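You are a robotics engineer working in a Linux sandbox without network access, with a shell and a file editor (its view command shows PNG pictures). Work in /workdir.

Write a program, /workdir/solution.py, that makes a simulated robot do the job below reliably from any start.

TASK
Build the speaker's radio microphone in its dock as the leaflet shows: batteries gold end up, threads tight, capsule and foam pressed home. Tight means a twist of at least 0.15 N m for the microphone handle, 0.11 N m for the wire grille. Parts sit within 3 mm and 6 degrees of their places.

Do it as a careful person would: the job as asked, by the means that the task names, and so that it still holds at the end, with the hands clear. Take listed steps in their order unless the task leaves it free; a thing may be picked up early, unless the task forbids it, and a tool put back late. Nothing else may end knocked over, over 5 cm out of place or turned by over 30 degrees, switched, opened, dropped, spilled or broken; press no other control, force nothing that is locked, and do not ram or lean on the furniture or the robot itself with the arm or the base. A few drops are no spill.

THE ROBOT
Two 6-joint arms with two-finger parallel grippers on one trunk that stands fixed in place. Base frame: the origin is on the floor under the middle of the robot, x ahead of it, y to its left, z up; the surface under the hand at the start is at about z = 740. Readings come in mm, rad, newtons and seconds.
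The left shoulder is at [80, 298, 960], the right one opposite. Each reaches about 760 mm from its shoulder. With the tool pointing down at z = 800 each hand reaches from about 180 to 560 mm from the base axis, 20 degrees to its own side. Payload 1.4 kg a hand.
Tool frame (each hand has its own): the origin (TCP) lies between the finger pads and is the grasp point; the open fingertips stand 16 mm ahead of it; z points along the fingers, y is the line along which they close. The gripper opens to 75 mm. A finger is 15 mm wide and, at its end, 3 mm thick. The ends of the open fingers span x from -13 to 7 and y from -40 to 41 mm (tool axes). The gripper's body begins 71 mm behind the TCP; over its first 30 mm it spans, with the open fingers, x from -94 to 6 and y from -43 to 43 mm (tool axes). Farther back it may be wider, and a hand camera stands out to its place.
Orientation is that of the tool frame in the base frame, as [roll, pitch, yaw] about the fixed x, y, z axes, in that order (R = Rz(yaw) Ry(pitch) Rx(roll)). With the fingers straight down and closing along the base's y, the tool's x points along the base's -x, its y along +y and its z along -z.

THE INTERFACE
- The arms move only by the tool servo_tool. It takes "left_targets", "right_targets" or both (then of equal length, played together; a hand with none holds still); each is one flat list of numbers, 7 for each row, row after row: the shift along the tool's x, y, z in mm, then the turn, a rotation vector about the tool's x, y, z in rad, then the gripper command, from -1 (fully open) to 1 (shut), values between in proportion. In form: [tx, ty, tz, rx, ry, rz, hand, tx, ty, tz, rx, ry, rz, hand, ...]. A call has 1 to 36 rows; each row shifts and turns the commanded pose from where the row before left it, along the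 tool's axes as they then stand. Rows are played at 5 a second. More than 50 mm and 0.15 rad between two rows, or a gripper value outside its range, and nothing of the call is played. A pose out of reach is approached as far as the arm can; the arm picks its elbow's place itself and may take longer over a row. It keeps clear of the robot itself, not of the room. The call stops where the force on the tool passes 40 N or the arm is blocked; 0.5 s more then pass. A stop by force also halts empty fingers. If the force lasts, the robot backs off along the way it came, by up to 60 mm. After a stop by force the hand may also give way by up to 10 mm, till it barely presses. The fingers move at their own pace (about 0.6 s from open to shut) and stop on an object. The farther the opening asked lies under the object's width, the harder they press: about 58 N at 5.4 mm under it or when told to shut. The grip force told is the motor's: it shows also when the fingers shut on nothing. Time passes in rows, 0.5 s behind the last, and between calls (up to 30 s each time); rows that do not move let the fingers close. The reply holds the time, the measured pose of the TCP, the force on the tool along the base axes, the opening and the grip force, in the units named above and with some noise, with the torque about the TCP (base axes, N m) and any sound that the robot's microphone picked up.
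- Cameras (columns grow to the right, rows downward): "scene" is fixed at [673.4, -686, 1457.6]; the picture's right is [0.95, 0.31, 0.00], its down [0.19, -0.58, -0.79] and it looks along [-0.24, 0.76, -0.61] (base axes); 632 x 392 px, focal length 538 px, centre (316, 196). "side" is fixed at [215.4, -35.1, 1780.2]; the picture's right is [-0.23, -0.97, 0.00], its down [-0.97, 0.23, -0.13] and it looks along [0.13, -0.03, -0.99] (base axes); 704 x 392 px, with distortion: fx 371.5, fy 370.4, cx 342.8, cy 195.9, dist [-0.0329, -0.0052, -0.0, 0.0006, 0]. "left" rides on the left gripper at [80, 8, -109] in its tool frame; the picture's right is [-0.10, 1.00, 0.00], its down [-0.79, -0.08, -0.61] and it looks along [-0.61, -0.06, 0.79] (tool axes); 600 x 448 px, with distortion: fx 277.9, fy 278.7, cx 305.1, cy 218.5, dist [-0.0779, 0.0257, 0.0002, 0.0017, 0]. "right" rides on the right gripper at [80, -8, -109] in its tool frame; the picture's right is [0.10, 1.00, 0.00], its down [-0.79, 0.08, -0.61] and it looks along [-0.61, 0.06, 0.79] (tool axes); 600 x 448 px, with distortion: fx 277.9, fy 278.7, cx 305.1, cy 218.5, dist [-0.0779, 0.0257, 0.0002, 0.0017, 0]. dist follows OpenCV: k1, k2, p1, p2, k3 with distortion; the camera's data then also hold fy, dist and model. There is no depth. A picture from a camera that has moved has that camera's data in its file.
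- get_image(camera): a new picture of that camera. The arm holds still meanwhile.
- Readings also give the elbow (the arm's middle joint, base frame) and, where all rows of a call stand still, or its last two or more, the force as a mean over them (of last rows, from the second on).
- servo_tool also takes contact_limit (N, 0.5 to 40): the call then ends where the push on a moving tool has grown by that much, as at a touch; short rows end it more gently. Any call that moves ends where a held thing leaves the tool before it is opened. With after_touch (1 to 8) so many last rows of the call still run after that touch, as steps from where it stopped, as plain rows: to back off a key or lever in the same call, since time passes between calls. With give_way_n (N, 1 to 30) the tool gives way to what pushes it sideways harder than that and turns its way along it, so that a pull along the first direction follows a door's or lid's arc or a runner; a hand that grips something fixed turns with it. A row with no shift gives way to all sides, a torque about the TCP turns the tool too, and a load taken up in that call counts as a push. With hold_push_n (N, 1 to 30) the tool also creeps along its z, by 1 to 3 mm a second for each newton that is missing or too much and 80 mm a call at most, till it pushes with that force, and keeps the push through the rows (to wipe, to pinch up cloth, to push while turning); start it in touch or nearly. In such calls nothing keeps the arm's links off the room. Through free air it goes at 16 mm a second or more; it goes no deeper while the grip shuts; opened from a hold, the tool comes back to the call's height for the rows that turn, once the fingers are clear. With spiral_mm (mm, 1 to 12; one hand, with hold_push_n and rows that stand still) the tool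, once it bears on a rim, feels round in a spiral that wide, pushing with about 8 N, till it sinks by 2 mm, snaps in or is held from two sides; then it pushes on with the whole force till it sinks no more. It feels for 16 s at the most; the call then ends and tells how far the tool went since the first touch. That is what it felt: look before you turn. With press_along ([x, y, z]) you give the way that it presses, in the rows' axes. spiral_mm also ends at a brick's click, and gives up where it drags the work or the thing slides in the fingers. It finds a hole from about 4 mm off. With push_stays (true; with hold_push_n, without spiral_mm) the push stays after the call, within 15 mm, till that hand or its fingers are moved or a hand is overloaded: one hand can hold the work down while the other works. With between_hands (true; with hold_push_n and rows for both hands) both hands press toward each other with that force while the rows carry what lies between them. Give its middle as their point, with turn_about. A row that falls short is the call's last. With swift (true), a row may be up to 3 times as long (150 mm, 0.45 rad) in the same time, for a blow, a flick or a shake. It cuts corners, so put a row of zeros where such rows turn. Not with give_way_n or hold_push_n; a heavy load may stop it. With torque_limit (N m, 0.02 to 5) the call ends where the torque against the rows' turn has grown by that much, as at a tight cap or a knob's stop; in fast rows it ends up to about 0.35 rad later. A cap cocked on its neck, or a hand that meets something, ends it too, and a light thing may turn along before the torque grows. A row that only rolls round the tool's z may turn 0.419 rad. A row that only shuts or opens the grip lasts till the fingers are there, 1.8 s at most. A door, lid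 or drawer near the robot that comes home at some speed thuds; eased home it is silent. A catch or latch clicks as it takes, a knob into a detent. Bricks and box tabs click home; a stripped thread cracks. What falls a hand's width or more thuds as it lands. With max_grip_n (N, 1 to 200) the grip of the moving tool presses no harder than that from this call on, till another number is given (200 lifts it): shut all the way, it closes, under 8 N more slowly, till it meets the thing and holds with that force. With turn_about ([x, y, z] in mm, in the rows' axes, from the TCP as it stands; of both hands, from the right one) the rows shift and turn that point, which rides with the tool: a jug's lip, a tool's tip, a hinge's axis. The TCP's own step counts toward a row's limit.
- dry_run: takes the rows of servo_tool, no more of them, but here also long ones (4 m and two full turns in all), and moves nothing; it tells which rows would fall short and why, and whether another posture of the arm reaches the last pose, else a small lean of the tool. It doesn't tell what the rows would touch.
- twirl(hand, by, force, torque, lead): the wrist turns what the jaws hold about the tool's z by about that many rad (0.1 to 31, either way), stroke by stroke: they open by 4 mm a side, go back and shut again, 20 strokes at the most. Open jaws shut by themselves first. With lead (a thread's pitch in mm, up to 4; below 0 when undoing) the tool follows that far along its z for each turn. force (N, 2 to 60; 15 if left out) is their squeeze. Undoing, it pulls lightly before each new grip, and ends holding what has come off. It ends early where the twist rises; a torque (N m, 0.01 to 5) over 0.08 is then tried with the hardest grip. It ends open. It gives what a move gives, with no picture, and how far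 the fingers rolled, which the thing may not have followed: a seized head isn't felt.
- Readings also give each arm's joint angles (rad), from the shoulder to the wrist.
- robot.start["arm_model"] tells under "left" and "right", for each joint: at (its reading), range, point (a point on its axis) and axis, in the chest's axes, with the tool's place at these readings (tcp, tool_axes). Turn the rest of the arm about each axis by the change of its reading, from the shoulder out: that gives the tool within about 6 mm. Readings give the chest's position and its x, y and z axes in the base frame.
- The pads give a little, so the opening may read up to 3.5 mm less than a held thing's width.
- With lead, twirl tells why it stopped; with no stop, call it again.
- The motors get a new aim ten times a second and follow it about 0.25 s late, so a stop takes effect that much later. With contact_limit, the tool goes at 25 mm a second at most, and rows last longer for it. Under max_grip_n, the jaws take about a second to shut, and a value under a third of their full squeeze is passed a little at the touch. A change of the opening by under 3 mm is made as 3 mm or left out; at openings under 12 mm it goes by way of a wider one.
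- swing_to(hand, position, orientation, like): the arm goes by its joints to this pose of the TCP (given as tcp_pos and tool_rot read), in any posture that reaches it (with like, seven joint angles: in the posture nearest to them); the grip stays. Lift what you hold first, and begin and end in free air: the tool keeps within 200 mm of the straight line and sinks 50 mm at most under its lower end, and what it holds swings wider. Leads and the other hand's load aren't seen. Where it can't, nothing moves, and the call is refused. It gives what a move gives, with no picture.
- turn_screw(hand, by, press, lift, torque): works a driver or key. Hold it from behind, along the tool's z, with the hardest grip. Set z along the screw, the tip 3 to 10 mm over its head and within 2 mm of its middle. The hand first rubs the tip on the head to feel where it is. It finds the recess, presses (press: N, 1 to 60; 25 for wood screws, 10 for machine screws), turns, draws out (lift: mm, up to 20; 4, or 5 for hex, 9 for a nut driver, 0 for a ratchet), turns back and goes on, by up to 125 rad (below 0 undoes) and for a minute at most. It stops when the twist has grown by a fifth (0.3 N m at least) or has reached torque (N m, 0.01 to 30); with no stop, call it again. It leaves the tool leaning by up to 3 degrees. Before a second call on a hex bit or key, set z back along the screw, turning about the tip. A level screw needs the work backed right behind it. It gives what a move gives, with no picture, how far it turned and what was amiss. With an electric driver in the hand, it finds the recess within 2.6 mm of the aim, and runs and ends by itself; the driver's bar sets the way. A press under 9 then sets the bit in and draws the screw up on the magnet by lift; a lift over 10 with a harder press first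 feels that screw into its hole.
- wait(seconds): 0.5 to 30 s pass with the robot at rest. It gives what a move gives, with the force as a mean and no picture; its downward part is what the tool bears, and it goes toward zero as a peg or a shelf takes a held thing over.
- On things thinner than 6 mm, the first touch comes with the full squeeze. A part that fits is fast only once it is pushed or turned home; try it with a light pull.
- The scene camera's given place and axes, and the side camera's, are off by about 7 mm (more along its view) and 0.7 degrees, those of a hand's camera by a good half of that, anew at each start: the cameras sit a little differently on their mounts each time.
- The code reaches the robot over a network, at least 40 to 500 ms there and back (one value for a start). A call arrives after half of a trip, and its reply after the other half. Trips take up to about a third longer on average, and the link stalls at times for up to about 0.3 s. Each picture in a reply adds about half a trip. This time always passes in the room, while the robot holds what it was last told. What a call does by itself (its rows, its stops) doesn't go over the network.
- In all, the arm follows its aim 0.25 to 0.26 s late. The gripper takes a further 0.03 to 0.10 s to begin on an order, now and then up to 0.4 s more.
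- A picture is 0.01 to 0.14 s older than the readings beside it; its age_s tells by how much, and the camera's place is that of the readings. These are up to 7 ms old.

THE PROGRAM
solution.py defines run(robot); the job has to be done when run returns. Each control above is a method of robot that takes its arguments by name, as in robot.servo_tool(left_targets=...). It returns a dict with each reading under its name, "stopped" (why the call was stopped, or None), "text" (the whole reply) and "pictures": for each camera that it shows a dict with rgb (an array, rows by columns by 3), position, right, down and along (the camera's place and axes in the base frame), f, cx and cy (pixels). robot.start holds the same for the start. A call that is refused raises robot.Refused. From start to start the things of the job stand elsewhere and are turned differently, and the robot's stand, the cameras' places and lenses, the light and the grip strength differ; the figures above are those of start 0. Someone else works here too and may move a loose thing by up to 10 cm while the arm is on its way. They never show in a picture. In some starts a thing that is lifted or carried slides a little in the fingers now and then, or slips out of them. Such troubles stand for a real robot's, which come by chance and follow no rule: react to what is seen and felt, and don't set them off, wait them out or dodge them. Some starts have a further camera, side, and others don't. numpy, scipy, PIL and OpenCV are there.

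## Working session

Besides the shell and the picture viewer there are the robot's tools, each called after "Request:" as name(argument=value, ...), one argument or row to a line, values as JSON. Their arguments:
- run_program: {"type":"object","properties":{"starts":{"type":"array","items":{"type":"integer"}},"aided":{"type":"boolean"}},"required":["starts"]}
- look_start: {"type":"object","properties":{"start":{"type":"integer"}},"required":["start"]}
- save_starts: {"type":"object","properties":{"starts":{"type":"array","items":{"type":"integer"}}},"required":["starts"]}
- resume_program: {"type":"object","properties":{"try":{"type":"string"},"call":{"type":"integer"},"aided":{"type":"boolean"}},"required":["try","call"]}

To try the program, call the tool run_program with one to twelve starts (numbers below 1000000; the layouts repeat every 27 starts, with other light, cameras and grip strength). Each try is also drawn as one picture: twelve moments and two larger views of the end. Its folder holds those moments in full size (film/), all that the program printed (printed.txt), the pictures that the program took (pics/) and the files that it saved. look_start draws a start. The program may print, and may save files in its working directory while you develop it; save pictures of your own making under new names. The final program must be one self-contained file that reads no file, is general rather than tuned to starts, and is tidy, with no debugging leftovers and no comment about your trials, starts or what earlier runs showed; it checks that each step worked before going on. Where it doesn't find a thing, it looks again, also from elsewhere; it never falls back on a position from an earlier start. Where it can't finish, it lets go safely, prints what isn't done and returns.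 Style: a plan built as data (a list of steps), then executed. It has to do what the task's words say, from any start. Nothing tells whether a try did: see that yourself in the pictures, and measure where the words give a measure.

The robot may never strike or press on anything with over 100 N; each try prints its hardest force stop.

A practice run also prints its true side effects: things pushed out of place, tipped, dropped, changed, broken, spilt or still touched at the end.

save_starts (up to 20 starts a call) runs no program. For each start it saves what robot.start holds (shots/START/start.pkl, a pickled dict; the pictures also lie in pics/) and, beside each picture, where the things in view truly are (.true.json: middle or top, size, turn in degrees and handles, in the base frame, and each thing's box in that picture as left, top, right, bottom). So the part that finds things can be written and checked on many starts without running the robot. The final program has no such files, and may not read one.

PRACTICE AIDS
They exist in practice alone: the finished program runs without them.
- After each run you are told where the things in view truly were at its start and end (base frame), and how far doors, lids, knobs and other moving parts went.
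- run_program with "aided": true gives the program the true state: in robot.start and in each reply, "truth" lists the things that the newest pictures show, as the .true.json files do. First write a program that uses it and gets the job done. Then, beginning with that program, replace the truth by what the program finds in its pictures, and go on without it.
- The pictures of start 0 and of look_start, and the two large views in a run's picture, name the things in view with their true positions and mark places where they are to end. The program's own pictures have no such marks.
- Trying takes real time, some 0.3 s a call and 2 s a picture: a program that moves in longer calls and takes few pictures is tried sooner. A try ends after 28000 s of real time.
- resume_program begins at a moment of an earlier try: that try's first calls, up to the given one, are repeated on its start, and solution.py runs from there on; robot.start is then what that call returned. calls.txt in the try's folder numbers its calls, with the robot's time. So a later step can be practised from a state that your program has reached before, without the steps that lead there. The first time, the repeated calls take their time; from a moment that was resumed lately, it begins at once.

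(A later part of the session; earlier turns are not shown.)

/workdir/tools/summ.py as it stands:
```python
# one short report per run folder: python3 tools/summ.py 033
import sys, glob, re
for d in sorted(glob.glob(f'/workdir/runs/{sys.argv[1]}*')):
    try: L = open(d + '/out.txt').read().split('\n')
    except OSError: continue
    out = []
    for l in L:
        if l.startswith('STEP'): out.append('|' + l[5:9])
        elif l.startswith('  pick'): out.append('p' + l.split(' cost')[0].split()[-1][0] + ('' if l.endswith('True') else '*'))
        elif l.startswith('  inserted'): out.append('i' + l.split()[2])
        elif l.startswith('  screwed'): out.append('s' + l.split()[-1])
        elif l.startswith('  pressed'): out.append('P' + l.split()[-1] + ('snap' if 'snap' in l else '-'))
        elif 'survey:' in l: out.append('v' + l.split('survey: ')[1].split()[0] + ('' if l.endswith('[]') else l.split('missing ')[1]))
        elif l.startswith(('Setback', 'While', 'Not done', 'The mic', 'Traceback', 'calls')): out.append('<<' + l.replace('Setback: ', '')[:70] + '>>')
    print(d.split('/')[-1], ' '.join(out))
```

```bash
cd /workdir; cat tools/peek.py; ls runs/056_start1012/pics | grep png | tail -30 | tr '\n' ' '; echo; ls runs/056_start1009/pics | grep png | tr '\n' ' '; echo; tail -5 runs/056_start1009/calls.txt; cat tools/aided.py; cat tools/rerun.py; cat tools/dev.py
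```

```text
# crops round a true thing in a run's pictures: peek.py RUN name first last [size]
exec(open('/workdir/tools/dev.py').read())
def crops(run,name,a,b,half=45,out=260,most=8):
    log=pickle.load(open(f'/workdir/runs/{run}/log.pkl','rb')); ims=[]
    for i,(n,k,r) in enumerate(log):
        if n=='get_image' and a<=i<=b:
            d=r['pictures'][k['camera']]; p=Picture(d,[])
            for t in r['truth']:
                if LONG.get(t['name'])==name:
                    C=frame(d['position'],np.transpose([d['right'],d['down'],d['along']])); Q=apply(inv(C),np.array(t['centre'],float)); u=p.pixel(Q)
                    if p.inside(u,20) and len(ims)<most:
                        h=int(half*p.focal[0]/Q[2])+22; im=cv2.getRectSubPix((255*(p.rgb/255.)**.7).astype(np.uint8),(2*h,2*h),tuple(map(float,u)))
                        im=cv2.resize(im,(out,out),interpolation=cv2.INTER_CUBIC); cv2.putText(im,'%d t%d y%d'%(i,t['tilt'],t['yaw']),(3,14),0,.5,(255,255,0),1); ims.append(im)
    return ims
if __name__=='__main__':
    ims=[]
    for a in sys.argv[1:]:
        run,name,i,j,*m=a.split(','); ims+=crops(run,name,int(i),int(j),30,300,int(m[0]) if m else 5)
    sheet(ims,5,'/workdir/view/a.png')
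363_right.png 367_right.png 370_right.png 373_right.png 379_right.png 382_left.png 386_left.png 389_left.png 392_left.png 394_left.png 401_left.png 410_left.png 412_left.png 415_left.png 419_left.png 422_left.png 427_left.png 431_left.png 437_left.png 475_left.png 478_left.png 481_left.png 485_left.png 489_left.png 491_left.png 493_left.png 495_left.png 505_left.png 507_left.png 521_left.png 
000_left.png 000_right.png 000_scene.png 000_side.png 004_left.png 006_left.png 009_left.png 011_left.png 013_left.png 016_left.png 019_left.png 023_right.png 025_right.png 028_right.png 030_right.png 032_right.png 035_right.png 038_right.png 039_right.png 044_left.png 047_left.png 051_left.png 057_left.png 060_left.png 062_left.png 065_left.png 067_left.png 070_left.png 072_left.png 074_left.png 077_left.png 079_left.png 083_right.png 085_right.png 088_right.png 090_right.png 092_right.png 095_right.png 097_right.png 102_left.png 105_left.png 107_left.png 111_right.png 113_right.png 115_right.png 120_left.png 122_left.png 125_left.png 128_right.png 131_right.png 133_right.png 138_left.png 140_left.png 142_left.png 146_right.png 148_right.png 150_right.png 155_left.png 157_left.png 159_left.png 163_right.png 165_right.png 167_right.png 172_left.png 174_left.png 176_left.png 180_right.png 182_right.png 184_right.png 
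150 476.3 s servo_tool
151 476.6 s get_image
152 479.4 s servo_tool
153 479.6 s get_image
154 514.3 s servo_tool
exec(open('/workdir/tools/dev.py').read())
import traceback
class Aided(Job):
    def n(s): return len(s.robot.log) - 1 + s.robot.__dict__.get('base', 0)
    def look(s, arm):
        s.view = v = Job.look(s, arm); return v
    def confirm(s, arm, *things):
        s.view = None
        try: return Job.confirm(s, arm, *things)
        finally:
            v = s.view; ts = [t for t in (arm.load, *things) if t]
            print('  [%d] %s w%.1f' % (s.n(), arm.name[0], arm.width), ' '.join('%s:%s' % (t.name[:7], v and v.seen.get(t) and '%.2f/%d/%.1f' % (v.seen[t].score, v.seen[t].count, v.seen[t].share)) for t in ts), end=''); tell(s, s.robot, ts[0]) if ts and ts[0].name in s.robot.T else print()
    def do(s, step, thing):
        v, s.view = getattr(s, 'view', None), None
        checkpoint(s, s.robot, str(s.n())); print('STEP', step.part)
        Job.do(s, step, thing)
    def pick(s, thing, c):
        print('  pick', thing.name, c.arm.name, 'cost %.1f opening %.0f direct %s' % (c.cost, c.opening, c.direct)); return Job.pick(s, thing, c)
    def insert(s, arm, mate, seat, held):
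        n = s.n(); print('  insert', arm.load and arm.load.name, 'tip', apply(inv(held()), [0, 0, 15.2]), 'slant %.0f' % np.degrees(np.arccos(-held()[2, 2])))
        try: Job.insert(s, arm, mate, seat, held)
        finally: print('  inserted after %s%d calls at' % ('' if arm.load else 'T', s.n() - n), (arm.world() @ held() - seat())[:3, 3])
    def screw(s, t, torque):
        try: Job.screw(s, t, torque)
        finally: print('  screwed', t.name, 'turned %.1f' % t.turned)
    def stroke(s, arm, t, path, torque):
        r = Job.stroke(s, arm, t, path, torque); print('   stroke', len(path), 'turned %.1f' % t.turned, r, 'max twist %.2f' % max(x[2].get(arm.name + '_ft_torque', [0] * 3)[2] for x in s.robot.log[-3:])); return r
    def press(s, t, opening):
        n = len(s.robot.log)
        try: Job.press(s, t, opening)
        finally: print('  pressed', t.name, 'heard', s.heard, 'max force %.0f' % max(x[2].get(s.active.name + '_force', [0] * 3)[2] for x in s.robot.log[n - 1:]))
    def survey(s, *a, **k):
        v = Job.survey(s, *a, **k); print('  [%d] survey: %d views, missing %s' % (s.n(), len(v), [t.name for t in s.missing()])); return v
    def attempt(s, action, *a):
        def spied(*a):
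            try: action(*a)
            except Setback: raise
            except Exception: print('Traceback ' + traceback.format_exc()[-900:]); raise
        return Job.attempt(s, spied, *a)
    def review(s, place):
        print('  [%d] review at' % s.n(), place); Job.review(s, place)
mic.Aided = Aided; Aided.__module__ = 'mic'
class Tee:
    def __init__(s): s.f = open('out.txt', 'w', buffering=1); s.o = sys.stdout; s.said = set()
    def write(s, t):
        s.f.write(t)
        if t.startswith(('Setback', 'While', 'Not done', 'The mic', 'Traceback')) and t[:40] not in s.said: s.said.add(t[:40]); s.o.write(t[-150:] + '\n')
    def flush(s): pass
def run(robot):
    sys.stdout = Tee()
    spy = Spy(robot); c = Aided(spy); t0 = time.process_time()
    try: c.execute(PLAN)
    except Exception: print('Traceback ' + traceback.format_exc()[-900:])
    finally: spy.save(); print('calls', len(spy.log), 'cpu %.0f' % (time.process_time() - t0))
# replays a logged aided run through the current code from a checkpoint, up to a call; gives the views
exec(open('/workdir/tools/aided.py').read())
class Stop(BaseException): pass
class Again:
    class Refused(Exception): pass
    def __init__(s, log, i, end, base=0): s.full, s.i, s.end, s.T, s.start = log, i, end, {}, log[i][2]; s.log = log[:i + 1]; s.base = base
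    note = Spy.note
    def __getattr__(s, name):
        if name.startswith('_'): raise AttributeError
        def f(**k):
            if s.i >= s.end: raise Stop
            s.i += 1
            if s.full[s.i][0] != name: print('DIVERGED at', s.i, name, s.full[s.i][0]); raise Stop
            s.log.append(s.full[s.i]); s.note(s.full[s.i][2]); return s.full[s.i][2]
        return f
def rerun(run, end, quiet=True):
    log = pickle.load(open(f'/workdir/runs/{run}/log.pkl', 'rb'))
    cps = sorted(int(f.split('cp_')[1][:-4]) for f in glob.glob(f'/workdir/runs/{run}/cp_*.pkl'))
    base = cps[0] if len(log) <= cps[-1] else 0
    cp = max(c for c in cps if c < end); R = Again(log, cp - base, end - base, base)
    c = restore(f'/workdir/runs/{run}/cp_{cp}.pkl', R); R.base = base; c.views = []
    c.reply = next(r for _, _, r in log[cp - base::-1] if 'left_force' in r)
    look = c.look
    def spy(arm):
        v = look(arm); v.call = c.n(); v.image = draw(v); c.views.append(v); return v
    c.look = spy
    globals()['checkpoint'] = lambda *a: 0
    out = sys.stdout
    if quiet: sys.stdout = open('/tmp/rerun.txt', 'w')
    try: c.work(PLAN)
    except Stop: pass
    finally: sys.stdout = out
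    return c
def zoom(v, thing=None, half=110):
    im = v.image
    if thing is None: return im
    u = np.clip((v.picture.pixel(apply(v.placed(thing), thing.shape.middle)) * 2).astype(int), half, np.array(im.shape[1::-1]) - half)
    return cv2.resize(im[u[1] - half:u[1] + half, u[0] - half:u[0] + half], (440, 440), interpolation=cv2.INTER_CUBIC)
PAL = np.array([(0, 0, 0), (120, 100, 70), (200, 200, 220), (255, 255, 0), (0, 200, 0), (150, 50, 0)], np.uint8)
def zoomc(v, thing, half=110):
    im, v.image = v.image, cv2.resize(PAL[v.picture.classes], None, fx=2, fy=2, interpolation=cv2.INTER_NEAREST); z = zoom(v, thing, half); v.image = im; return z
_checkpoint = checkpoint
def resume(robot, run, call):
    """the cell as it was after that call, now on the live robot"""
    c = rerun(run, call); sys.stdout = Tee(); spy = Spy(robot); spy.base = call; spy.T.update(c.robot.T); c.robot = spy
    del c.look, c.views; globals()['checkpoint'] = _checkpoint
    return c, spy
def guarded(f):
    def run(robot):
        try: f(robot)
        except Exception: print('Traceback ' + traceback.format_exc()[-1200:])
    return run
def go_on(run, call, fix=None):
    """run(robot) that continues the job from a checkpoint"""
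    def f(robot):
        sys.stdout = Tee(); spy = Spy(robot); c = restore(f'/workdir/runs/{run}/cp_{call}.pkl', spy)
        if fix: fix(c)
        try: c.work(PLAN)
        finally: spy.save(); print('calls', len(spy.log))
    return guarded(f)
# development harness: loads src/*.py into one namespace, adds logging and truth helpers
import glob, pickle, time, sys, os
import types
if 'mic' not in sys.modules:
    sys.modules['mic'] = types.ModuleType('mic')
    for _f in sorted(glob.glob('/workdir/%s/*.py' % os.environ.get('SRC', 'src'))): exec(compile(open(_f).read(), _f, 'exec'), sys.modules['mic'].__dict__)
from mic import *
import mic
np.set_printoptions(precision=1, suppress=True, linewidth=170)
LONG = {'microphone dock': 'dock', 'battery barrel': 'barrel', 'slim battery': 'battery', 'six-sided ring': 'six-sided ring', 'channel ring': 'channel ring', 'microphone handle': 'handle', 'microphone capsule': 'capsule', 'wire grille': 'grille', 'foam windscreen': 'foam', 'cell holder': 'cell holder', 'capsule holder': 'capsule holder'}
def tpose(t):
    n = LONG[t['name']]; S = SHAPES[n]; yaw = np.radians(t['yaw'])
    if t['tilt'] < 45: return frame([*t['centre'][:2], t['foot_top_z'][0]]) @ turn(Z, yaw)
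    c = np.array(t['centre'], float); c[2] = 740 + S.radius
    return frame(c) @ turn(Z, yaw + np.pi) @ turn(Y, np.pi / 2) @ frame(-S.middle)
class Spy:
    """wraps the robot; logs every call and reply"""
    def __init__(s, robot):
        s.robot, s.start, s.Refused, s.log, s.T = robot, robot.start, robot.Refused, [('start', {}, robot.start)], {}
        s.note(robot.start)
    def note(s, r):
        t = r.get('truth') or []
        for n in set(x['name'] for x in t):
            if n in LONG: s.T[LONG[n]] = [x for x in t if x['name'] == n]
    def __getattr__(s, name):
        def f(**k):
            r = getattr(s.robot, name)(**k); s.log.append((name, k, r)); s.note(r)
            if r.get('stopped'): print('   [%d] stopped: %s' % (len(s.log) - 1, r['stopped']))
            return r
        return f
    def save(s): pickle.dump(s.log, open('log.pkl', 'wb'))
    def extra(s):
        return ' | '.join(l for l in s.log[-1][2]['text'].split('\n') if not l.startswith(('stops so', 'left_', 'right_', 'chest', 'time', 'left joints', 'right joints')))
class Replay:
    """plays a log back as a robot"""
    class Refused(Exception): pass
    def __init__(s, path): s.log = pickle.load(open(path, 'rb')); s.start = s.log[0][2]; s.i = 0
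    def __getattr__(s, name):
        def f(**k):
            s.i += 1; assert s.log[s.i][0] == name, (s.i, name, s.log[s.i][0]); return s.log[s.i][2]
        return f
def seed(cell, truth, spread=8):
    for t in truth or []:
        if t['name'] in LONG:
            same = [x for x in cell.things if x.name == LONG[t['name']]]; T = tpose(t)
            if any(x.pose is not None and (len(same) == 1 or norm(x.world()[:3, 3] - T[:3, 3]) < 35) for x in same): continue
            for x in same:
                if x.pose is None: x.lay(T, spread, .05); break
def draw(view, s=2, g=.7):
    pic = view.picture; im = cv2.resize((255 * (pic.rgb / 255.) ** g).astype(np.uint8), None, fx=s, fy=s, interpolation=cv2.INTER_CUBIC)
    for t in view.bodies:
        if not t.known or t.name == 'palm': continue
        o = view.outline(*view.setting(t), 3.5)
        if o:
            for u in o.pixels: cv2.circle(im, tuple(np.round((u + .5) * s - .5).astype(int)), 1, (255, 0, 255), -1)
    return im
def save(im, path): cv2.imwrite(path, im[..., ::-1])
def sheet(ims, cols, path):
    h = max(i.shape[0] for i in ims); w = max(i.shape[1] for i in ims); S = np.zeros(((len(ims) + cols - 1) // cols * h, cols * w, 3), np.uint8)
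    for n, i in enumerate(ims): S[n // cols * h:n // cols * h + i.shape[0], n % cols * w:n % cols * w + i.shape[1]] = i
    save(S, path)
def replay_views(path, seeding=True):
    """feeds a log's readings and pictures through the estimator (no grasps)"""
    R = Replay(path); c = Cell(R); seed(c, R.start.get('truth'))
    for i, (name, k, r) in enumerate(R.log[1:], 1):
        if name == 'get_image':
            if k['camera'] not in ('left', 'right'): continue
            R.i = i - 1; v = c.look(c.arms[k['camera'] == 'right']); yield c, v, r; seed(c, r.get('truth'))
        elif 'left_tcp_pos' in r:
            for a in c.arms: a.read(r)

def checkpoint(c, spy, tag):
    r, c.robot, rep, c.reply = c.robot, None, c.reply, None; c.calls = len(spy.log) - 1 + spy.__dict__.get('base', 0)
    fv, c.first_views = getattr(c, 'first_views', []), []
    pickle.dump(c, open(f'cp_{tag}.pkl', 'wb')); c.robot, c.reply, c.first_views = r, rep, fv
    print(f'== checkpoint {tag} at call {c.calls}')
def restore(path, spy, calls=None):
    c = pickle.load(open(path, 'rb')); c.robot = spy; spy.base = calls or c.calls; c.reply = spy.start
    for t in c.things: t.shape = SHAPES[t.name]; t.__dict__.setdefault('snapped', False); t.__dict__.setdefault('sighted', False); t.__dict__.setdefault('stops', []); t.__dict__.setdefault('failed_grasps', [])
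    c.dock, c.parts = c.things[0], c.things[:10]
    for t in c.things: t.__dict__.setdefault('false_leads', [])
    if not hasattr(c, 'shelf') and isinstance(SHELF, Shape): c.shelf = Thing(c.belief, 'shelf', SHELF, frame())
    c.first_views = first_views(c, os.path.dirname(path))
    for a in c.arms:
        a.__dict__.setdefault('adrift', False); a.__dict__.setdefault('woods', [])
        if isinstance(spy, Spy) and a.name + '_force' in spy.start and np.abs(np.array(spy.start[a.name + '_joint angles'])[JOINTS] - a.reading).max() > .05: print('Traceback RESUME DIVERGED', a.name)
        for k, f in a.fingers.items(): f.shape = FINGERS[k]
    return c
def part(c, n, i=0): return [t for t in c.things if t.name == n][i]
def tell(c, spy, *things):
    for t in things:
        if t.name not in spy.T: continue
        W = t.world(); x = min(spy.T[t.name], key=lambda x: norm(x['centre'] - t.middle()))
        print(' est %s t%.1f y%.0f | %s t%s y%s z%s' % (t.middle(), np.degrees(np.arccos(min(1, W[2, 2]))), np.degrees(np.arctan2(W[1, 0], W[0, 0])), x['centre'], x['tilt'], x['yaw'], x['foot_top_z']))
def scores(v): return ' '.join('%s %.2f' % (t.name[:7], f.score) for t, f in v.seen.items() if f)

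def tr(spy, *names): return ' '.join('%s %s z%s t%s y%.0f' % (n[:4], x['centre'][:2], x['foot_top_z'][0], x['tilt'], x['yaw']) for n in names for x in spy.T.get(n, []))

def first_views(c, folder):
    """the first sweep's views, rebuilt from the run's log"""
    if not os.path.exists(folder + '/log.pkl') or not hasattr(mic.Finder, 'novel'): return []
    out = []
    for n, k, r in pickle.load(open(folder + '/log.pkl', 'rb'))[:40]:
        if 'left_force' in r: last = r
        if n == 'get_image':
            a = c.arms[k['camera'] == 'right']; v = View(Picture(r['pictures'][a.name], list(a.woods)), a.camera, c.bodies())
            v.reading = np.array(last[a.name + '_joint angles'])[JOINTS]
            out = [o for o in out if norm(o.reading - v.reading) > .05] + [v]
    return out[:14]
```

View /workdir/runs/056_start1009/film.png

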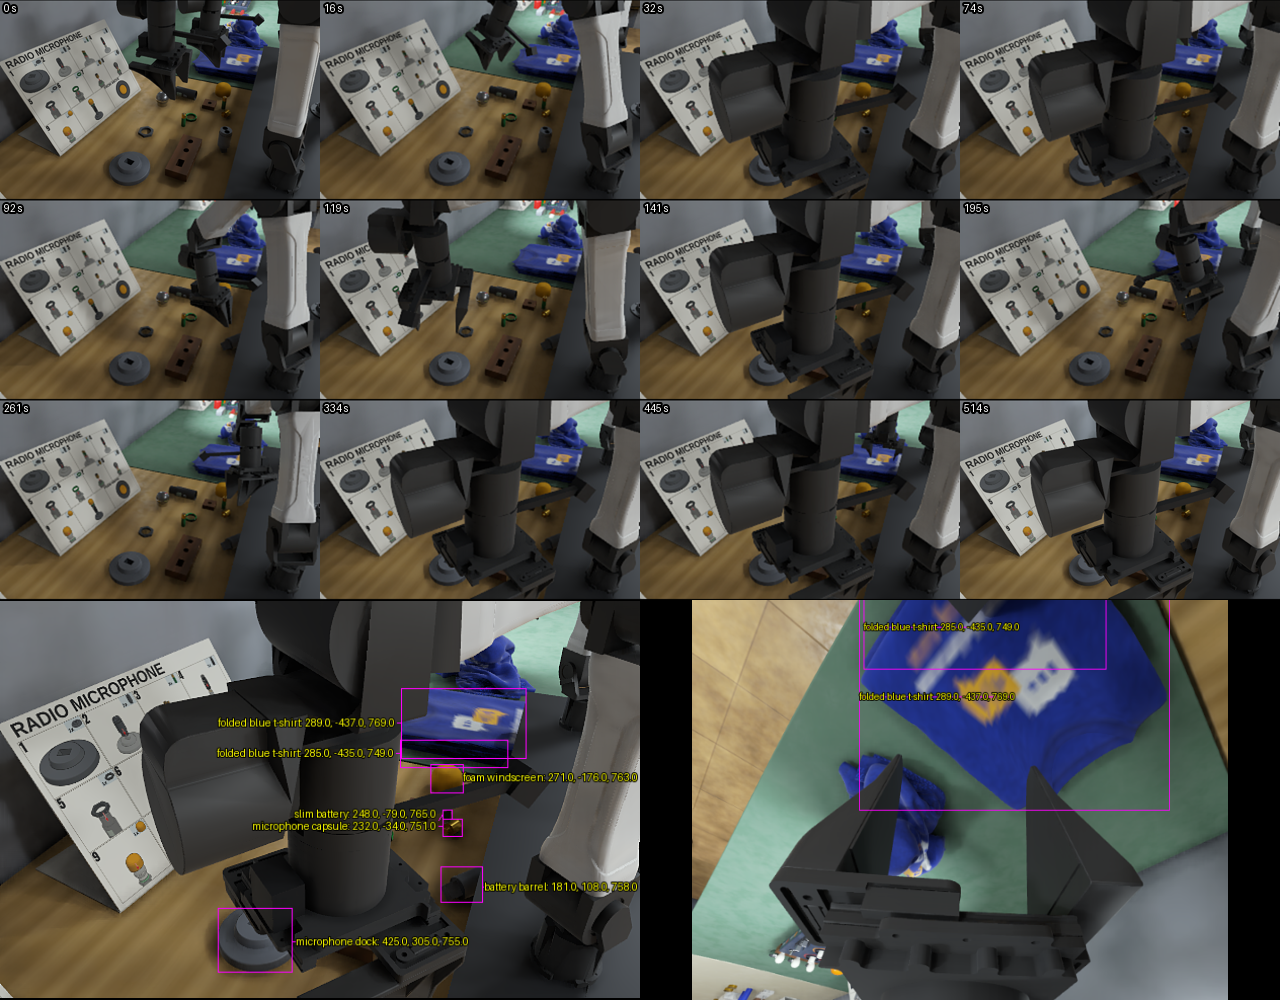

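```bash
cd /workdir; echo "exec(open('/workdir/tools/aided.py').read())" > solution.py; cp -r src src_run057; python3 - <<'E'
import cv2, numpy as np
ims=[cv2.imread(f'runs/056_start1012/pics/{n}_left.png') for n in (392,394,401,419,422,427)]
cv2.imwrite('view/b.png', np.vstack([np.hstack(ims[:3]),np.hstack(ims[3:])]))
E
```

```text
(no output)
```

View /workdir/view/b.png

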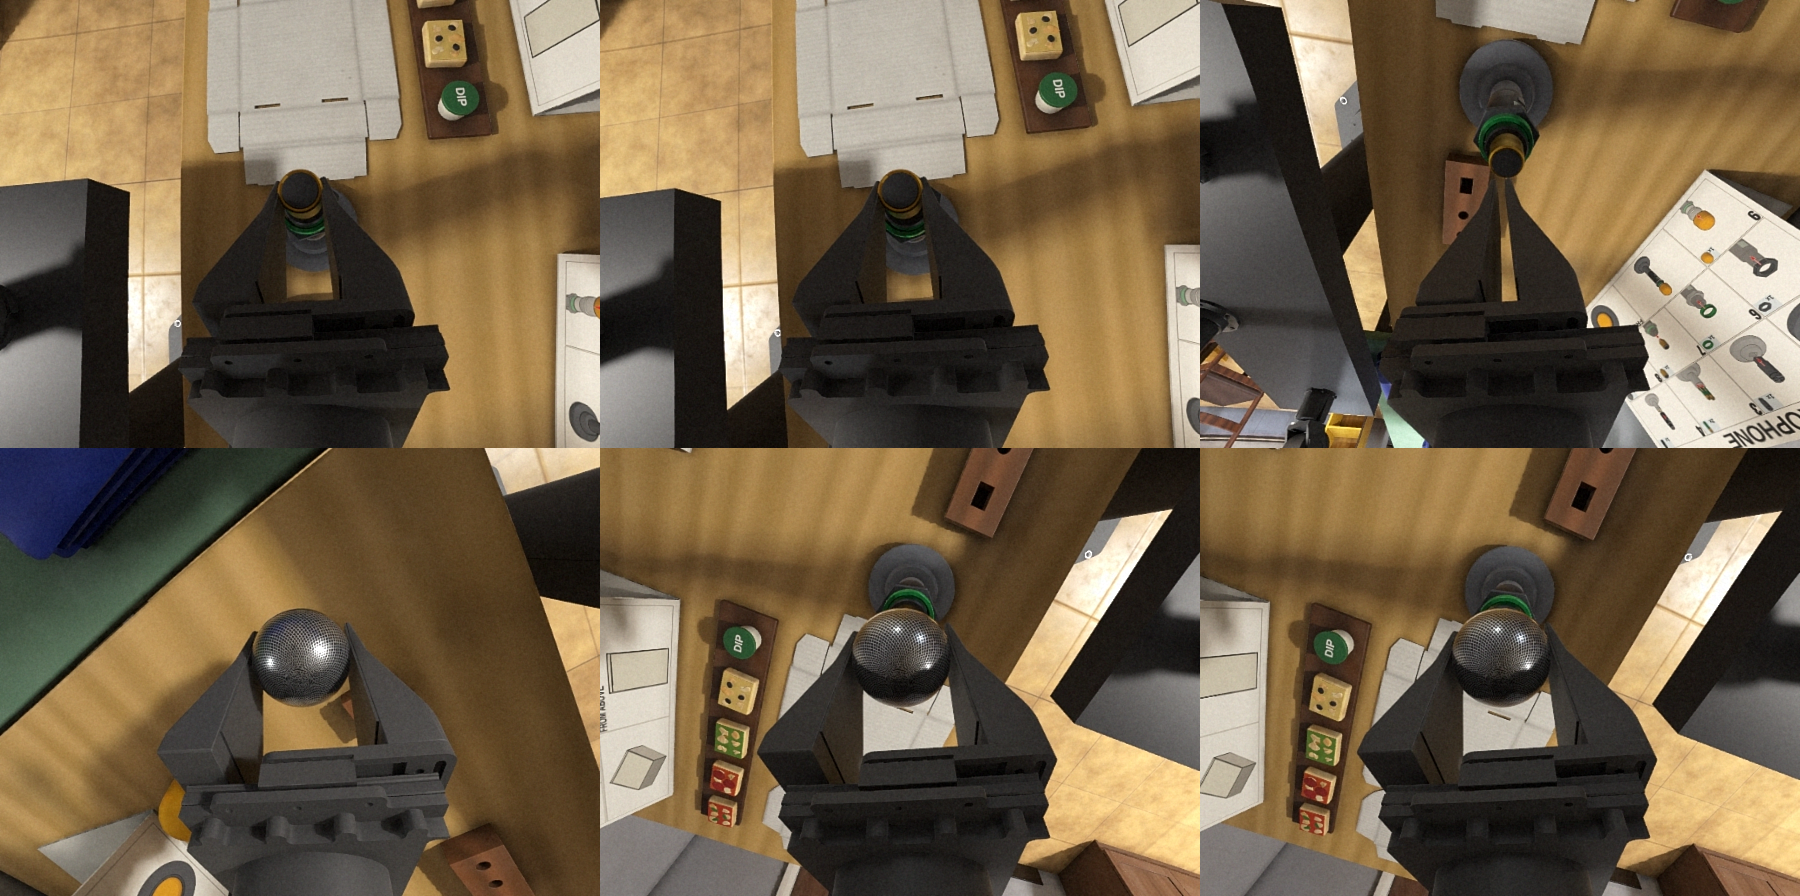

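Request:
run_program(
  starts=[1009,1003,1012,1024],
  aided=true,
)

```text
start 1009: the program ran to its end; ended at 798 s after 413 calls; force stops 0; side effects: none; picture: runs/057_start1009/film.png
truly, at the start (base frame, mm): microphone dock middle [425.0, 305.0, 755.0], turned 173.0 degrees; battery barrel middle [205.0, 133.0, 778.0], turned 121.0 degrees; slim battery middle [350.0, 70.0, 765.0], turned -169.0 degrees; slim battery middle [248.0, -79.0, 765.0], turned 34.0 degrees; six-sided ring middle [449.0, 149.0, 744.0], turned 70.0 degrees; channel ring middle [339.0, 22.0, 744.0], turned -4.0 degrees; microphone handle middle [410.0, -97.0, 760.0], turned 178.0 degrees; microphone capsule middle [232.0, -34.0, 751.0], turned 65.0 degrees; wire grille middle [461.0, -20.0, 766.0], turned -146.0 degrees; foam windscreen middle [271.0, -176.0, 763.0], turned 86.0 degrees; capsule holder middle [298.0, -72.0, 748.0], turned -90.0 degrees; cell holder middle [298.0, 213.0, 753.0], turned -90.0 degrees; pizza box inner wall middle [326.0, 468.0, 741.0], turned to 0.0 degrees (shut 90.0, open 0.0); pizza box wall top middle [326.0, 496.0, 741.0], turned to -0.0 degrees (shut 90.0, open 0.0); pizza box front wall middle [326.0, 524.0, 741.0], turned to -0.0 degrees (shut 90.0, open 0.0); pizza box left front ear middle [215.0, 524.0, 741.0], turned to -0.0 degrees (shut 90.0, open 0.0)
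truly, at the end (base frame, mm): microphone dock middle [424.0, 305.0, 755.0], turned 173.0 degrees; battery barrel middle [424.0, 305.0, 787.0], turned 172.0 degrees; slim battery middle [432.0, 303.0, 813.0], turned -107.0 degrees; slim battery middle [416.0, 306.0, 813.0], turned 111.0 degrees; six-sided ring middle [424.0, 305.0, 897.0], turned 106.0 degrees; channel ring middle [424.0, 305.0, 906.0], turned 119.0 degrees; microphone handle middle [424.0, 305.0, 867.0], turned -139.0 degrees; microphone capsule middle [424.0, 305.0, 927.0], turned -95.0 degrees; wire grille middle [424.0, 305.0, 937.0], turned -114.0 degrees; foam windscreen middle [424.0, 305.0, 948.0], turned -78.0 degrees; folded blue t-shirt middle [289.0, -437.0, 769.0], turned -89.0 degrees; pizza box left front ear middle [215.0, 524.0, 741.0], turned to -0.0 degrees (shut 90.0, open 0.0); folded blue t-shirt middle [285.0, -435.0, 749.0], turned -91.0 degrees; pizza box wall top middle [326.0, 496.0, 741.0], turned to -0.0 degrees (shut 90.0, open 0.0); pizza box inner wall middle [326.0, 468.0, 741.0], turned to 0.0 degrees (shut 90.0, open 0.0); pizza box front wall middle [326.0, 524.0, 741.0], turned to -0.0 degrees (shut 90.0, open 0.0)
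truly, parts that move: pizza box inner wall turns from 90 (shut) to 0 (open) degrees: 0 at the start, 0 to 0 on the way, 0 at the end; pizza box wall top turns from 90 (shut) to 0 (open) degrees: -0 at the start, -0 to -0 on the way, -0 at the end; pizza box front wall turns from 90 (shut) to 0 (open) degrees: -0 at the start, -0 to -0 on the way, -0 at the end; pizza box left front ear turns from 90 (shut) to 0 (open) degrees: -0 at the start, -0 to -0 on the way, -0 at the end; pizza box right front ear turns from 90 (shut) to 0 (open) degrees: -0 at the start, -0 to -0 on the way, -0 at the end; pizza box left side turns from 90 (shut) to 0 (open) degrees: 0 at the start, 0 to 0 on the way, 0 at the end
Setback: the handle is not where it should be.
Setback: the left arm was stopped: stopped in row 11 (left hand): the held thing left the tool; the commanded pose is now the measured one.
The microphone is built.

start 1003: the program ran to its end; ended at 623 s after 368 calls; force stops 0; side effects: none; picture: runs/057_start1003/film.png
truly, at the start (base frame, mm): microphone dock middle [445.0, 105.0, 755.0], turned 48.0 degrees; battery barrel middle [373.0, 247.0, 778.0], turned 11.0 degrees; slim battery middle [241.0, 347.0, 765.0], turned 112.0 degrees; slim battery middle [311.0, 23.0, 765.0], turned 101.0 degrees; six-sided ring middle [283.0, 88.0, 744.0], turned -131.0 degrees; channel ring middle [214.0, 172.0, 744.0], turned 46.0 degrees; microphone handle middle [485.0, 281.0, 760.0], turned -6.0 degrees; microphone capsule middle [388.0, -64.0, 751.0], turned 21.0 degrees; wire grille middle [551.0, -174.0, 766.0], turned -55.0 degrees; foam windscreen middle [215.0, -20.0, 763.0], turned 146.0 degrees; cell holder middle [298.0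, 213.0, 753.0], turned -90.0 degrees; capsule holder middle [298.0, -72.0, 748.0], turned -90.0 degrees; pizza box inner wall middle [326.0, 468.0, 741.0], turned to 0.0 degrees (shut 90.0, open 0.0); pizza box wall top middle [326.0, 496.0, 741.0], turned to -0.0 degrees (shut 90.0, open 0.0); pizza box front wall middle [326.0, 524.0, 741.0], turned to -0.0 degrees (shut 90.0, open 0.0); pizza box left front ear middle [215.0, 524.0, 741.0], turned to -0.0 degrees (shut 90.0, open 0.0)
truly, at the end (base frame, mm): microphone dock middle [360.0, 374.0, 755.0], turned 87.0 degrees; battery barrel middle [360.0, 374.0, 788.0], turned 85.0 degrees; slim battery middle [361.0, 382.0, 813.0], turned 62.0 degrees; slim battery middle [359.0, 366.0, 813.0], turned -173.0 degrees; six-sided ring middle [360.0, 375.0, 897.0], turned -84.0 degrees; channel ring middle [360.0, 374.0, 906.0], turned -25.0 degrees; microphone handle middle [360.0, 374.0, 867.0], turned -108.0 degrees; microphone capsule middle [360.0, 374.0, 927.0], turned -99.0 degrees; wire grille middle [360.0, 374.0, 937.0], turned 8.0 degrees; foam windscreen middle [360.0, 374.0, 948.0], turned 87.0 degrees; folded blue t-shirt middle [289.0, -437.0, 769.0], turned -89.0 degrees; pizza box left front ear middle [215.0, 524.0, 741.0], turned to -0.0 degrees (shut 90.0, open 0.0); folded blue t-shirt middle [285.0, -435.0, 749.0], turned -91.0 degrees; pizza box wall top middle [326.0, 496.0, 741.0], turned to -0.0 degrees (shut 90.0, open 0.0); pizza box inner wall middle [326.0, 468.0, 741.0], turned to 0.0 degrees (shut 90.0, open 0.0); pizza box front wall middle [326.0, 524.0, 741.0], turned to -0.0 degrees (shut 90.0, open 0.0)
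truly, parts that move: pizza box inner wall turns from 90 (shut) to 0 (open) degrees: 0 at the start, 0 to 0 on the way, 0 at the end; pizza box wall top turns from 90 (shut) to 0 (open) degrees: -0 at the start, -0 to -0 on the way, -0 at the end; pizza box front wall turns from 90 (shut) to 0 (open) degrees: -0 at the start, -0 to -0 on the way, -0 at the end; pizza box left front ear turns from 90 (shut) to 0 (open) degrees: -0 at the start, -0 to -0 on the way, -0 at the end; pizza box right front ear turns from 90 (shut) to 0 (open) degrees: -0 at the start, -0 to -0 on the way, -0 at the end; pizza box left side turns from 90 (shut) to 0 (open) degrees: 0 at the start, 0 to 0 on the way, 0 at the end
The microphone is built.

start 1012: the program ran to its end; ended at 913 s after 441 calls; force stops 0; side effects: none; picture: runs/057_start1012/film.png
truly, at the start (base frame, mm): microphone dock middle [436.0, 36.0, 755.0], turned -4.0 degrees; battery barrel middle [544.0, 294.0, 778.0], turned 21.0 degrees; slim battery middle [421.0, -84.0, 765.0], turned 83.0 degrees; slim battery middle [459.0, 160.0, 765.0], turned -98.0 degrees; six-sided ring middle [519.0, 165.0, 744.0], turned 103.0 degrees; channel ring middle [569.0, 72.0, 744.0], turned -25.0 degrees; microphone handle middle [289.0, 28.0, 760.0], turned 134.0 degrees; microphone capsule middle [419.0, -183.0, 751.0], turned 4.0 degrees; wire grille middle [359.0, -166.0, 766.0], turned 0.0 degrees; foam windscreen middle [557.0, -78.0, 763.0], turned -92.0 degrees; cell holder middle [348.0, 213.0, 753.0], turned -90.0 degrees; capsule holder middle [348.0, -72.0, 748.0], turned -90.0 degrees; folded blue t-shirt middle [339.0, -437.0, 769.0], turned -89.0 degrees; pizza box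 inner wall middle [376.0, 468.0, 741.0], turned to 0.0 degrees (shut 90.0, open 0.0); folded blue t-shirt middle [335.0, -435.0, 749.0], turned -91.0 degrees; pizza box wall top middle [376.0, 496.0, 741.0], turned to -0.0 degrees (shut 90.0, open 0.0)
truly, at the end (base frame, mm): microphone dock middle [327.0, 378.0, 755.0], turned 135.0 degrees; battery barrel middle [327.0, 378.0, 788.0], turned -46.0 degrees; slim battery middle [322.0, 384.0, 813.0], turned 37.0 degrees; slim battery middle [332.0, 372.0, 813.0], turned -13.0 degrees; six-sided ring middle [328.0, 378.0, 897.0], turned 39.0 degrees; channel ring middle [328.0, 378.0, 906.0], turned -43.0 degrees; microphone handle middle [327.0, 378.0, 867.0], turned 11.0 degrees; wire grille middle [327.0, 378.0, 937.0], turned -153.0 degrees; foam windscreen middle [327.0, 378.0, 948.0], turned -61.0 degrees; folded blue t-shirt middle [339.0, -437.0, 769.0], turned -89.0 degrees; pizza box left front ear middle [265.0, 524.0, 741.0], turned to -0.0 degrees (shut 90.0, open 0.0); folded blue t-shirt middle [335.0, -435.0, 749.0], turned -91.0 degrees; pizza box left side middle [265.0, 641.0, 741.0], turned to 0.0 degrees (shut 90.0, open 0.0); pizza box wall top middle [376.0, 496.0, 741.0], turned to -0.0 degrees (shut 90.0, open 0.0); pizza box inner wall middle [376.0, 468.0, 741.0], turned to 0.0 degrees (shut 90.0, open 0.0); pizza box front wall middle [376.0, 524.0, 741.0], turned to -0.0 degrees (shut 90.0, open 0.0)
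truly, parts that move: pizza box inner wall turns from 90 (shut) to 0 (open) degrees: 0 at the start, 0 to 0 on the way, 0 at the end; pizza box wall top turns from 90 (shut) to 0 (open) degrees: -0 at the start, -0 to -0 on the way, -0 at the end; pizza box front wall turns from 90 (shut) to 0 (open) degrees: -0 at the start, -0 to -0 on the way, -0 at the end; pizza box left front ear turns from 90 (shut) to 0 (open) degrees: -0 at the start, -0 to -0 on the way, -0 at the end; pizza box right front ear turns from 90 (shut) to 0 (open) degrees: -0 at the start, -0 to -0 on the way, -0 at the end; pizza box left side turns from 90 (shut) to 0 (open) degrees: 0 at the start, 0 to 0 on the way, 0 at the end
Setback: the handle is not where it should be.
Setback: a fingertip reaches too far into the ring.
The microphone is built.

start 1024: the program ran to its end; ended at 810 s after 444 calls; force stops 0; side effects: none; picture: runs/057_start1024/film.png
truly, at the start (base frame, mm): microphone dock middle [637.0, 71.0, 755.0], turned 81.0 degrees; battery barrel middle [641.0, 229.0, 778.0], turned -134.0 degrees; slim battery middle [356.0, -40.0, 765.0], turned 48.0 degrees; slim battery middle [387.0, 12.0, 765.0], turned 86.0 degrees; six-sided ring middle [487.0, 257.0, 744.0], turned -8.0 degrees; channel ring middle [572.0, -198.0, 744.0], turned 130.0 degrees; microphone handle middle [531.0, 123.0, 760.0], turned 91.0 degrees; microphone capsule middle [376.0, -161.0, 751.0], turned -6.0 degrees; wire grille middle [476.0, -88.0, 766.0], turned -44.0 degrees; foam windscreen middle [482.0, -254.0, 763.0], turned 112.0 degrees; cell holder middle [448.0, 113.0, 753.0], turned -90.0 degrees; pizza box inner wall middle [476.0, 368.0, 741.0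], turned to 0.0 degrees (shut 90.0, open 0.0); folded blue t-shirt middle [439.0, -537.0, 769.0], turned -89.0 degrees; pizza box left front ear middle [365.0, 424.0, 741.0], turned to -0.0 degrees (shut 90.0, open 0.0); pizza box wall top middle [476.0, 396.0, 741.0], turned to -0.0 degrees (shut 90.0, open 0.0); folded blue t-shirt middle [435.0, -535.0, 749.0], turned -91.0 degrees
truly, at the end (base frame, mm): microphone dock middle [370.0, 266.0, 755.0], turned 104.0 degrees; battery barrel middle [370.0, 266.0, 788.0], turned -77.0 degrees; slim battery middle [372.0, 258.0, 813.0], turned 98.0 degrees; slim battery middle [369.0, 274.0, 813.0], turned 168.0 degrees; six-sided ring middle [370.0, 266.0, 897.0], turned -96.0 degrees; channel ring middle [370.0, 266.0, 906.0], turned -5.0 degrees; microphone handle middle [370.0, 266.0, 867.0], turned -136.0 degrees; microphone capsule middle [370.0, 266.0, 927.0], turned 80.0 degrees; wire grille middle [370.0, 266.0, 937.0], turned -35.0 degrees; foam windscreen middle [370.0, 266.0, 948.0], turned -68.0 degrees; pizza box left side middle [365.0, 541.0, 741.0], turned to 0.0 degrees (shut 90.0, open 0.0); pizza box left front ear middle [365.0, 424.0, 741.0], turned to -0.0 degrees (shut 90.0, open 0.0); folded blue t-shirt middle [439.0, -537.0, 769.0], turned -89.0 degrees; folded blue t-shirt middle [435.0, -535.0, 749.0], turned -91.0 degrees; pizza box left back ear middle [365.0, 657.0, 741.0], turned to 0.0 degrees (shut 90.0, open 0.0); pizza box middle [476.0, 541.0, 741.0], turned 0.0 degrees
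truly, parts that move: pizza box inner wall turns from 90 (shut) to 0 (open) degrees: 0 at the start, 0 to 0 on the way, 0 at the end; pizza box left front ear turns from 90 (shut) to 0 (open) degrees: -0 at the start, -0 to -0 on the way, -0 at the end; pizza box wall top turns from 90 (shut) to 0 (open) degrees: -0 at the start, -0 to -0 on the way, -0 at the end; pizza box front wall turns from 90 (shut) to 0 (open) degrees: -0 at the start, -0 to -0 on the way, -0 at the end; pizza box left side turns from 90 (shut) to 0 (open) degrees: 0 at the start, 0 to 0 on the way, 0 at the end; pizza box right front ear turns from 90 (shut) to 0 (open) degrees: -0 at the start, -0 to -0 on the way, -0 at the end; pizza box left back ear turns from 90 (shut) to 0 (open) degrees: 0 at the start, 0 to 0 on the way, 0 at the end
The microphone is built.
```

```bash
cd /workdir; cp solution_v2.py solution.py; python3 tools/summ.py 057; for s in 1009 1012; do echo == $s; grep -v checkpoint runs/057_start$s/out.txt | grep -n -B8 -A8 "Setback" | cut -c1-170 | head -70; done
```

```text
057_start1003 v14 |dock pl |barr pl i6 |batt pl i7 |batt pl i4 |hand pl i6 s12.7 |six- pl i5 |chan pl i5 |caps pl i4 P25snap |gril pr* pl i5 s13.1 |foam pl i9 P16snap <<The microphone is built.>> <<calls 369 cpu 169>>
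057_start1009 v14 |dock |barr pl i7 |batt pl i4 |batt pl i6 |hand pr* <<the handle is not where it should be.>> v3 |hand pr i21 s12.8 |six- pl i4 |chan pl <<the left arm was stopped: stopped in row 11 (left hand): the held thin>> v3 |chan pl i9 |caps pr* pl i4 P21snap |gril pl i13 s12.8 |foam pl i13 P17snap <<The microphone is built.>> <<calls 414 cpu 193>>
057_start1012 v14 |dock pl |barr pl i7 |batt pl i7 |batt pl i10 |hand pl <<the handle is not where it should be.>> v3 |hand pl i11 s12.8 |six- pl <<a fingertip reaches too far into the ring.>> v6 |six- pl <<a fingertip reaches too far into the ring.>> v6 |six- pl i4 |chan pl i8 |caps pl i5 P18snap |gril pl i7 s13.0 |foam pl i12 P19snap <<The microphone is built.>> <<calls 442 cpu 178>>
057_start1024 v14 |dock pl |barr pl i6 |batt pl i5 |batt pl i6 |hand pl i9 s12.7 |six- pl i3 |chan pr* pl i31 |caps pl i6 P20snap |gril pl i9 s12.8 |foam pr* pl i16 P16snap <<The microphone is built.>> <<calls 445 cpu 156>>
== 1009
29-  [87] l w13.2 battery:0.91/76/0.7 dock:0.69/347/0.8 est [416.8 304.8 871.7] t0.3 y83 | [417.0, 307.0, 874.0] t1 y116.0 z[849.0, 899.0]
30-  insert battery tip [-0.3  1.6 27.4] slant 1
31-  [91] l w13.2 battery:0.86/75/0.7 dock:0.69/358/0.8 est [415.  303.9 855.5] t0.0 y83 | [415.0, 306.0, 858.0] t1 y117.0 z[832.0, 883.0]
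32-  inserted after 6 calls at [-1.3 -0.8 21.3]
33-  [97] l w21.1 battery:0.58/42/0.5 est [415.7 304.2 813.3] t0.1 y83 | [417.0, 306.0, 813.0] t0 y114.0 z[788.0, 838.0]
34-STEP handle
35-  pick handle right cost 13.7 opening 58 direct False
36-  [103] r w58.0 handle:0.16/271/1.0 est [407.8 -84.1 758.7] t89.6 y4 | [410.0, -97.0, 760.0] t89 y178.0 z[739.0, 780.0]
37:Setback: the handle is not where it should be.
38-  [104] review at [array([407.8, -84.1, 758.7])]
39-  [110] survey: 3 views, missing []
40-STEP handle
41-  pick handle right cost 14.2 opening 58 direct True
42-  [112] r w58.0 handle:0.94/196/1.0 est [410.2 -94.8 758.9] t89.7 y-2 | [410.0, -97.0, 760.0] t89 y178.0 z[739.0, 780.0]
43-  [113] r w58.0 handle:0.93/196/1.0 est [410.6 -94.7 758.9] t89.7 y-3 | [410.0, -97.0, 760.0] t89 y178.0 z[739.0, 780.0]
44-  [116] r w58.0 handle:0.88/240/1.0 est [410.9 -94.2 758.9] t89.8 y-3 | [410.0, -97.0, 760.0] t89 y178.0 z[739.0, 780.0]
45-  [120] r w38.6 handle:0.83/236/0.9 est [410.4 -94.4 801.1] t91.6 y177 | [410.0, -96.0, 802.0] t89 y-152.0 z[781.0, 822.0]
--
69-  [201] l w6.6 six-sid:0.87/194/0.7 dock:0.70/301/0.7 est [426.3 306.2 930.3] t1.0 y53 | [424.0, 305.0, 931.0] t1 y113.0 z[926.0, 937.0]
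70-  inserted after 4 calls at [-0.6  0.8 21.2]
71-STEP channel ring
72-  pick channel ring left cost 2.5 opening 60 direct True
73-  [209] l w59.6 channel:0.65/205/1.0 est [340.2  24.1 744.1] t0.4 y-0 | [339.0, 22.0, 744.0] t0 y-4.0 z[740.0, 749.0]
74-  [212] l w59.6 channel:0.67/248/1.0 est [340.2  24.1 744.1] t0.3 y-0 | [339.0, 22.0, 744.0] t0 y-4.0 z[740.0, 749.0]
75-  [215] l w38.5 channel:0.85/220/0.9 est [340.   24.3 785.6] t1.6 y-0 | [339.0, 22.0, 786.0] t0 y-4.0 z[781.0, 790.0]
76-   [216] stopped: stopped in row 11 (left hand): the held thing left the tool; the commanded pose is now the measured one
77:Setback: the left arm was stopped: stopped in row 11 (left hand): the held thing left the tool; the commanded pose is now the measured one.
78-  [218] review at [array([441.5,  97.5, 760. ])]
79-  [225] survey: 3 views, missing []
80-STEP channel ring
81-  pick channel ring left cost 2.6 opening 60 direct True
82-  [227] l w60.1 channel:0.75/202/1.0 est [431.9  60.  743.8] t0.1 y0 | [431.0, 58.0, 744.0] t0 y32.0 z[740.0, 749.0]
83-  [231] l w60.1 channel:0.75/248/1.0 est [432.1  60.1 743.8] t0.1 y0 | [431.0, 58.0, 744.0] t0 y32.0 z[740.0, 749.0]
84-  [235] l w39.2 channel:0.90/226/0.9 est [433.3  60.5 783.3] t1.6 y-0 | [432.0, 59.0, 784.0] t0 y32.0 z[779.0, 789.0]
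85-  [238] l w39.2 channel:0.90/222/0.9 dock:0.73/285/0.7 est [426.7 306.8 942.9] t0.8 y98 | [425.0, 305.0, 944.0] t2 y130.0 z[938.0, 949.0]
== 1012
36-  insert battery tip [ 0.4 -1.2 23.8] slant 1
37-  [111] l w13.2 battery:0.80/68/0.6 dock:0.77/368/0.8 est [332.5 364.2 856.6] t0.5 y75 | [333.0, 375.0, 856.0] t1 y-23.0 z[831.0, 882.0]
38-  [113] l w13.2 battery:0.88/67/0.6 dock:0.77/370/0.8 est [333.1 363.  856.8] t0.4 y75 | [333.0, 373.0, 856.0] t1 y-24.0 z[831.0, 882.0]
39-  inserted after 10 calls at [ 0.3  0.7 25.8]
40-  [123] l w21.1 battery:0.77/39/0.5 est [332.2 362.9 813.2] t0.5 y75 | [333.0, 373.0, 813.0] t0 y-10.0 z[788.0, 838.0]
41-STEP handle
42-  pick handle left cost 5.4 opening 58 direct True
43-  [128] l w58.1 handle:0.11/190/1.0 est [283.   17.1 759.4] t89.8 y-46 | [342.0, 11.0, 760.0] t89 y-108.0 z[733.0, 786.0]
44:Setback: the handle is not where it should be.
45-  [129] review at [array([283. ,  17.1, 759.4])]
46-  [135] survey: 3 views, missing []
47-STEP handle
48-  pick handle left cost 5.6 opening 58 direct True
49-  [137] l w59.0 handle:0.71/240/1.0 est [337.   -0.7 759. ] t90.2 y162 | [342.0, 11.0, 760.0] t89 y-108.0 z[733.0, 786.0]
50-  [141] l w59.0 handle:0.73/311/1.0 est [336.7  -1.3 759. ] t90.1 y163 | [342.0, 11.0, 760.0] t89 y-108.0 z[733.0, 786.0]
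51-  [144] l w38.1 handle:0.77/285/0.9 est [336.9  -0.9 807.3] t89.5 y-30 | [342.0, 11.0, 807.0] t90 y-108.0 z[781.0, 833.0]
52-  [147] l w37.8 handle:0.76/276/0.9 dock:None est [326.6 365.9 911.4] t0.6 y60 | [326.0, 378.0, 911.0] t2 y34.0 z[858.0, 964.0]
--
61-   stroke 42 turned 12.8 True max twist 0.36
62-  [193] l w52.1 handle:0.74/174/0.9 est [328.1 366.4 867.6] t0.7 y60 | [327.0, 378.0, 867.0] t0 y18.0 z[815.0, 920.0]
63-  screwed handle turned 12.8
64-STEP six-sided ring
65-  pick six-sided ring left cost 1.0 opening 28 direct True
66-  [196] l w28.2 six-sid:0.92/204/0.9 est [515.6 149.7 744. ] t0.0 y42 | [519.0, 165.0, 744.0] t0 y103.0 z[740.0, 749.0]
67-  [199] l w28.2 six-sid:0.83/221/0.8 est [515.6 149.7 744. ] t0.1 y42 | [519.0, 165.0, 744.0] t0 y103.0 z[740.0, 749.0]
68-  [202] l w7.7 six-sid:0.92/173/0.7 est [514.8 149.9 784.3] t0.9 y42 | [518.0, 165.0, 785.0] t0 y103.0 z[780.0, 789.0]
69:Setback: a fingertip reaches too far into the ring.
70-  [207] l w7.5 six-sid:0.88/174/0.7 est [313.1  14.2 783.5] t0.2 y-75 | [318.0, 26.0, 783.0] t1 y-14.0 z[778.0, 789.0]
71-  [213] l w23.5 six-sid:0.87/201/0.9 est [311.3  14.5 744. ] t0.0 y-76 | [317.0, 27.0, 744.0] t0 y-14.0 z[740.0, 749.0]
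72-  [213] review at [array([311.3,  14.5, 744. ]), array([497.2, 153.8, 760. ])]
73-  [225] survey: 6 views, missing []
74-STEP six-sided ring
75-  pick six-sided ring left cost 1.0 opening 28 direct True
76-  [227] l w33.0 six-sid:0.86/214/1.0 est [311.7  14.8 744.1] t0.2 y-75 | [317.0, 27.0, 744.0] t0 y-14.0 z[740.0, 749.0]
77-  [230] l w27.1 six-sid:0.85/225/0.9 est [311.7  14.8 744.1] t0.2 y-75 | [317.0, 27.0, 744.0] t0 y-14.0 z[740.0, 749.0]
78-  [234] l w7.9 six-sid:0.92/177/0.7 est [311.7  13.9 784.7] t0.3 y-77 | [317.0, 26.0, 785.0] t0 y-16.0 z[780.0, 790.0]
79:Setback: a fingertip reaches too far into the ring.
80-  [237] l w7.9 six-sid:0.89/173/0.7 est [454.4 182.8 782.4] t0.1 y-45 | [457.0, 197.0, 783.0] t1 y16.0 z[778.0, 788.0]
81-  [244] l w24.0 six-sid:0.89/208/0.9 est [456.4 182.  744.1] t0.1 y-45 | [459.0, 196.0, 744.0] t0 y16.0 z[740.0, 749.0]
82-  [244] review at [array([456.4, 182. , 744.1]), array([323.5,  27.9, 760. ])]
83-  [258] survey: 6 views, missing []
84-STEP six-sided ring
85-  pick six-sided ring left cost 1.0 opening 28 direct True
86-  [260] l w43.8 six-sid:0.89/212/1.0 est [456.4 182.  744.1] t0.2 y-44 | [459.0, 196.0, 744.0] t0 y16.0 z[740.0, 749.0]
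87-  [263] l w28.8 six-sid:0.77/214/0.8 est [456.4 182.1 744.1] t0.3 y-44 | [459.0, 196.0, 744.0] t0 y16.0 z[740.0, 749.0]
```

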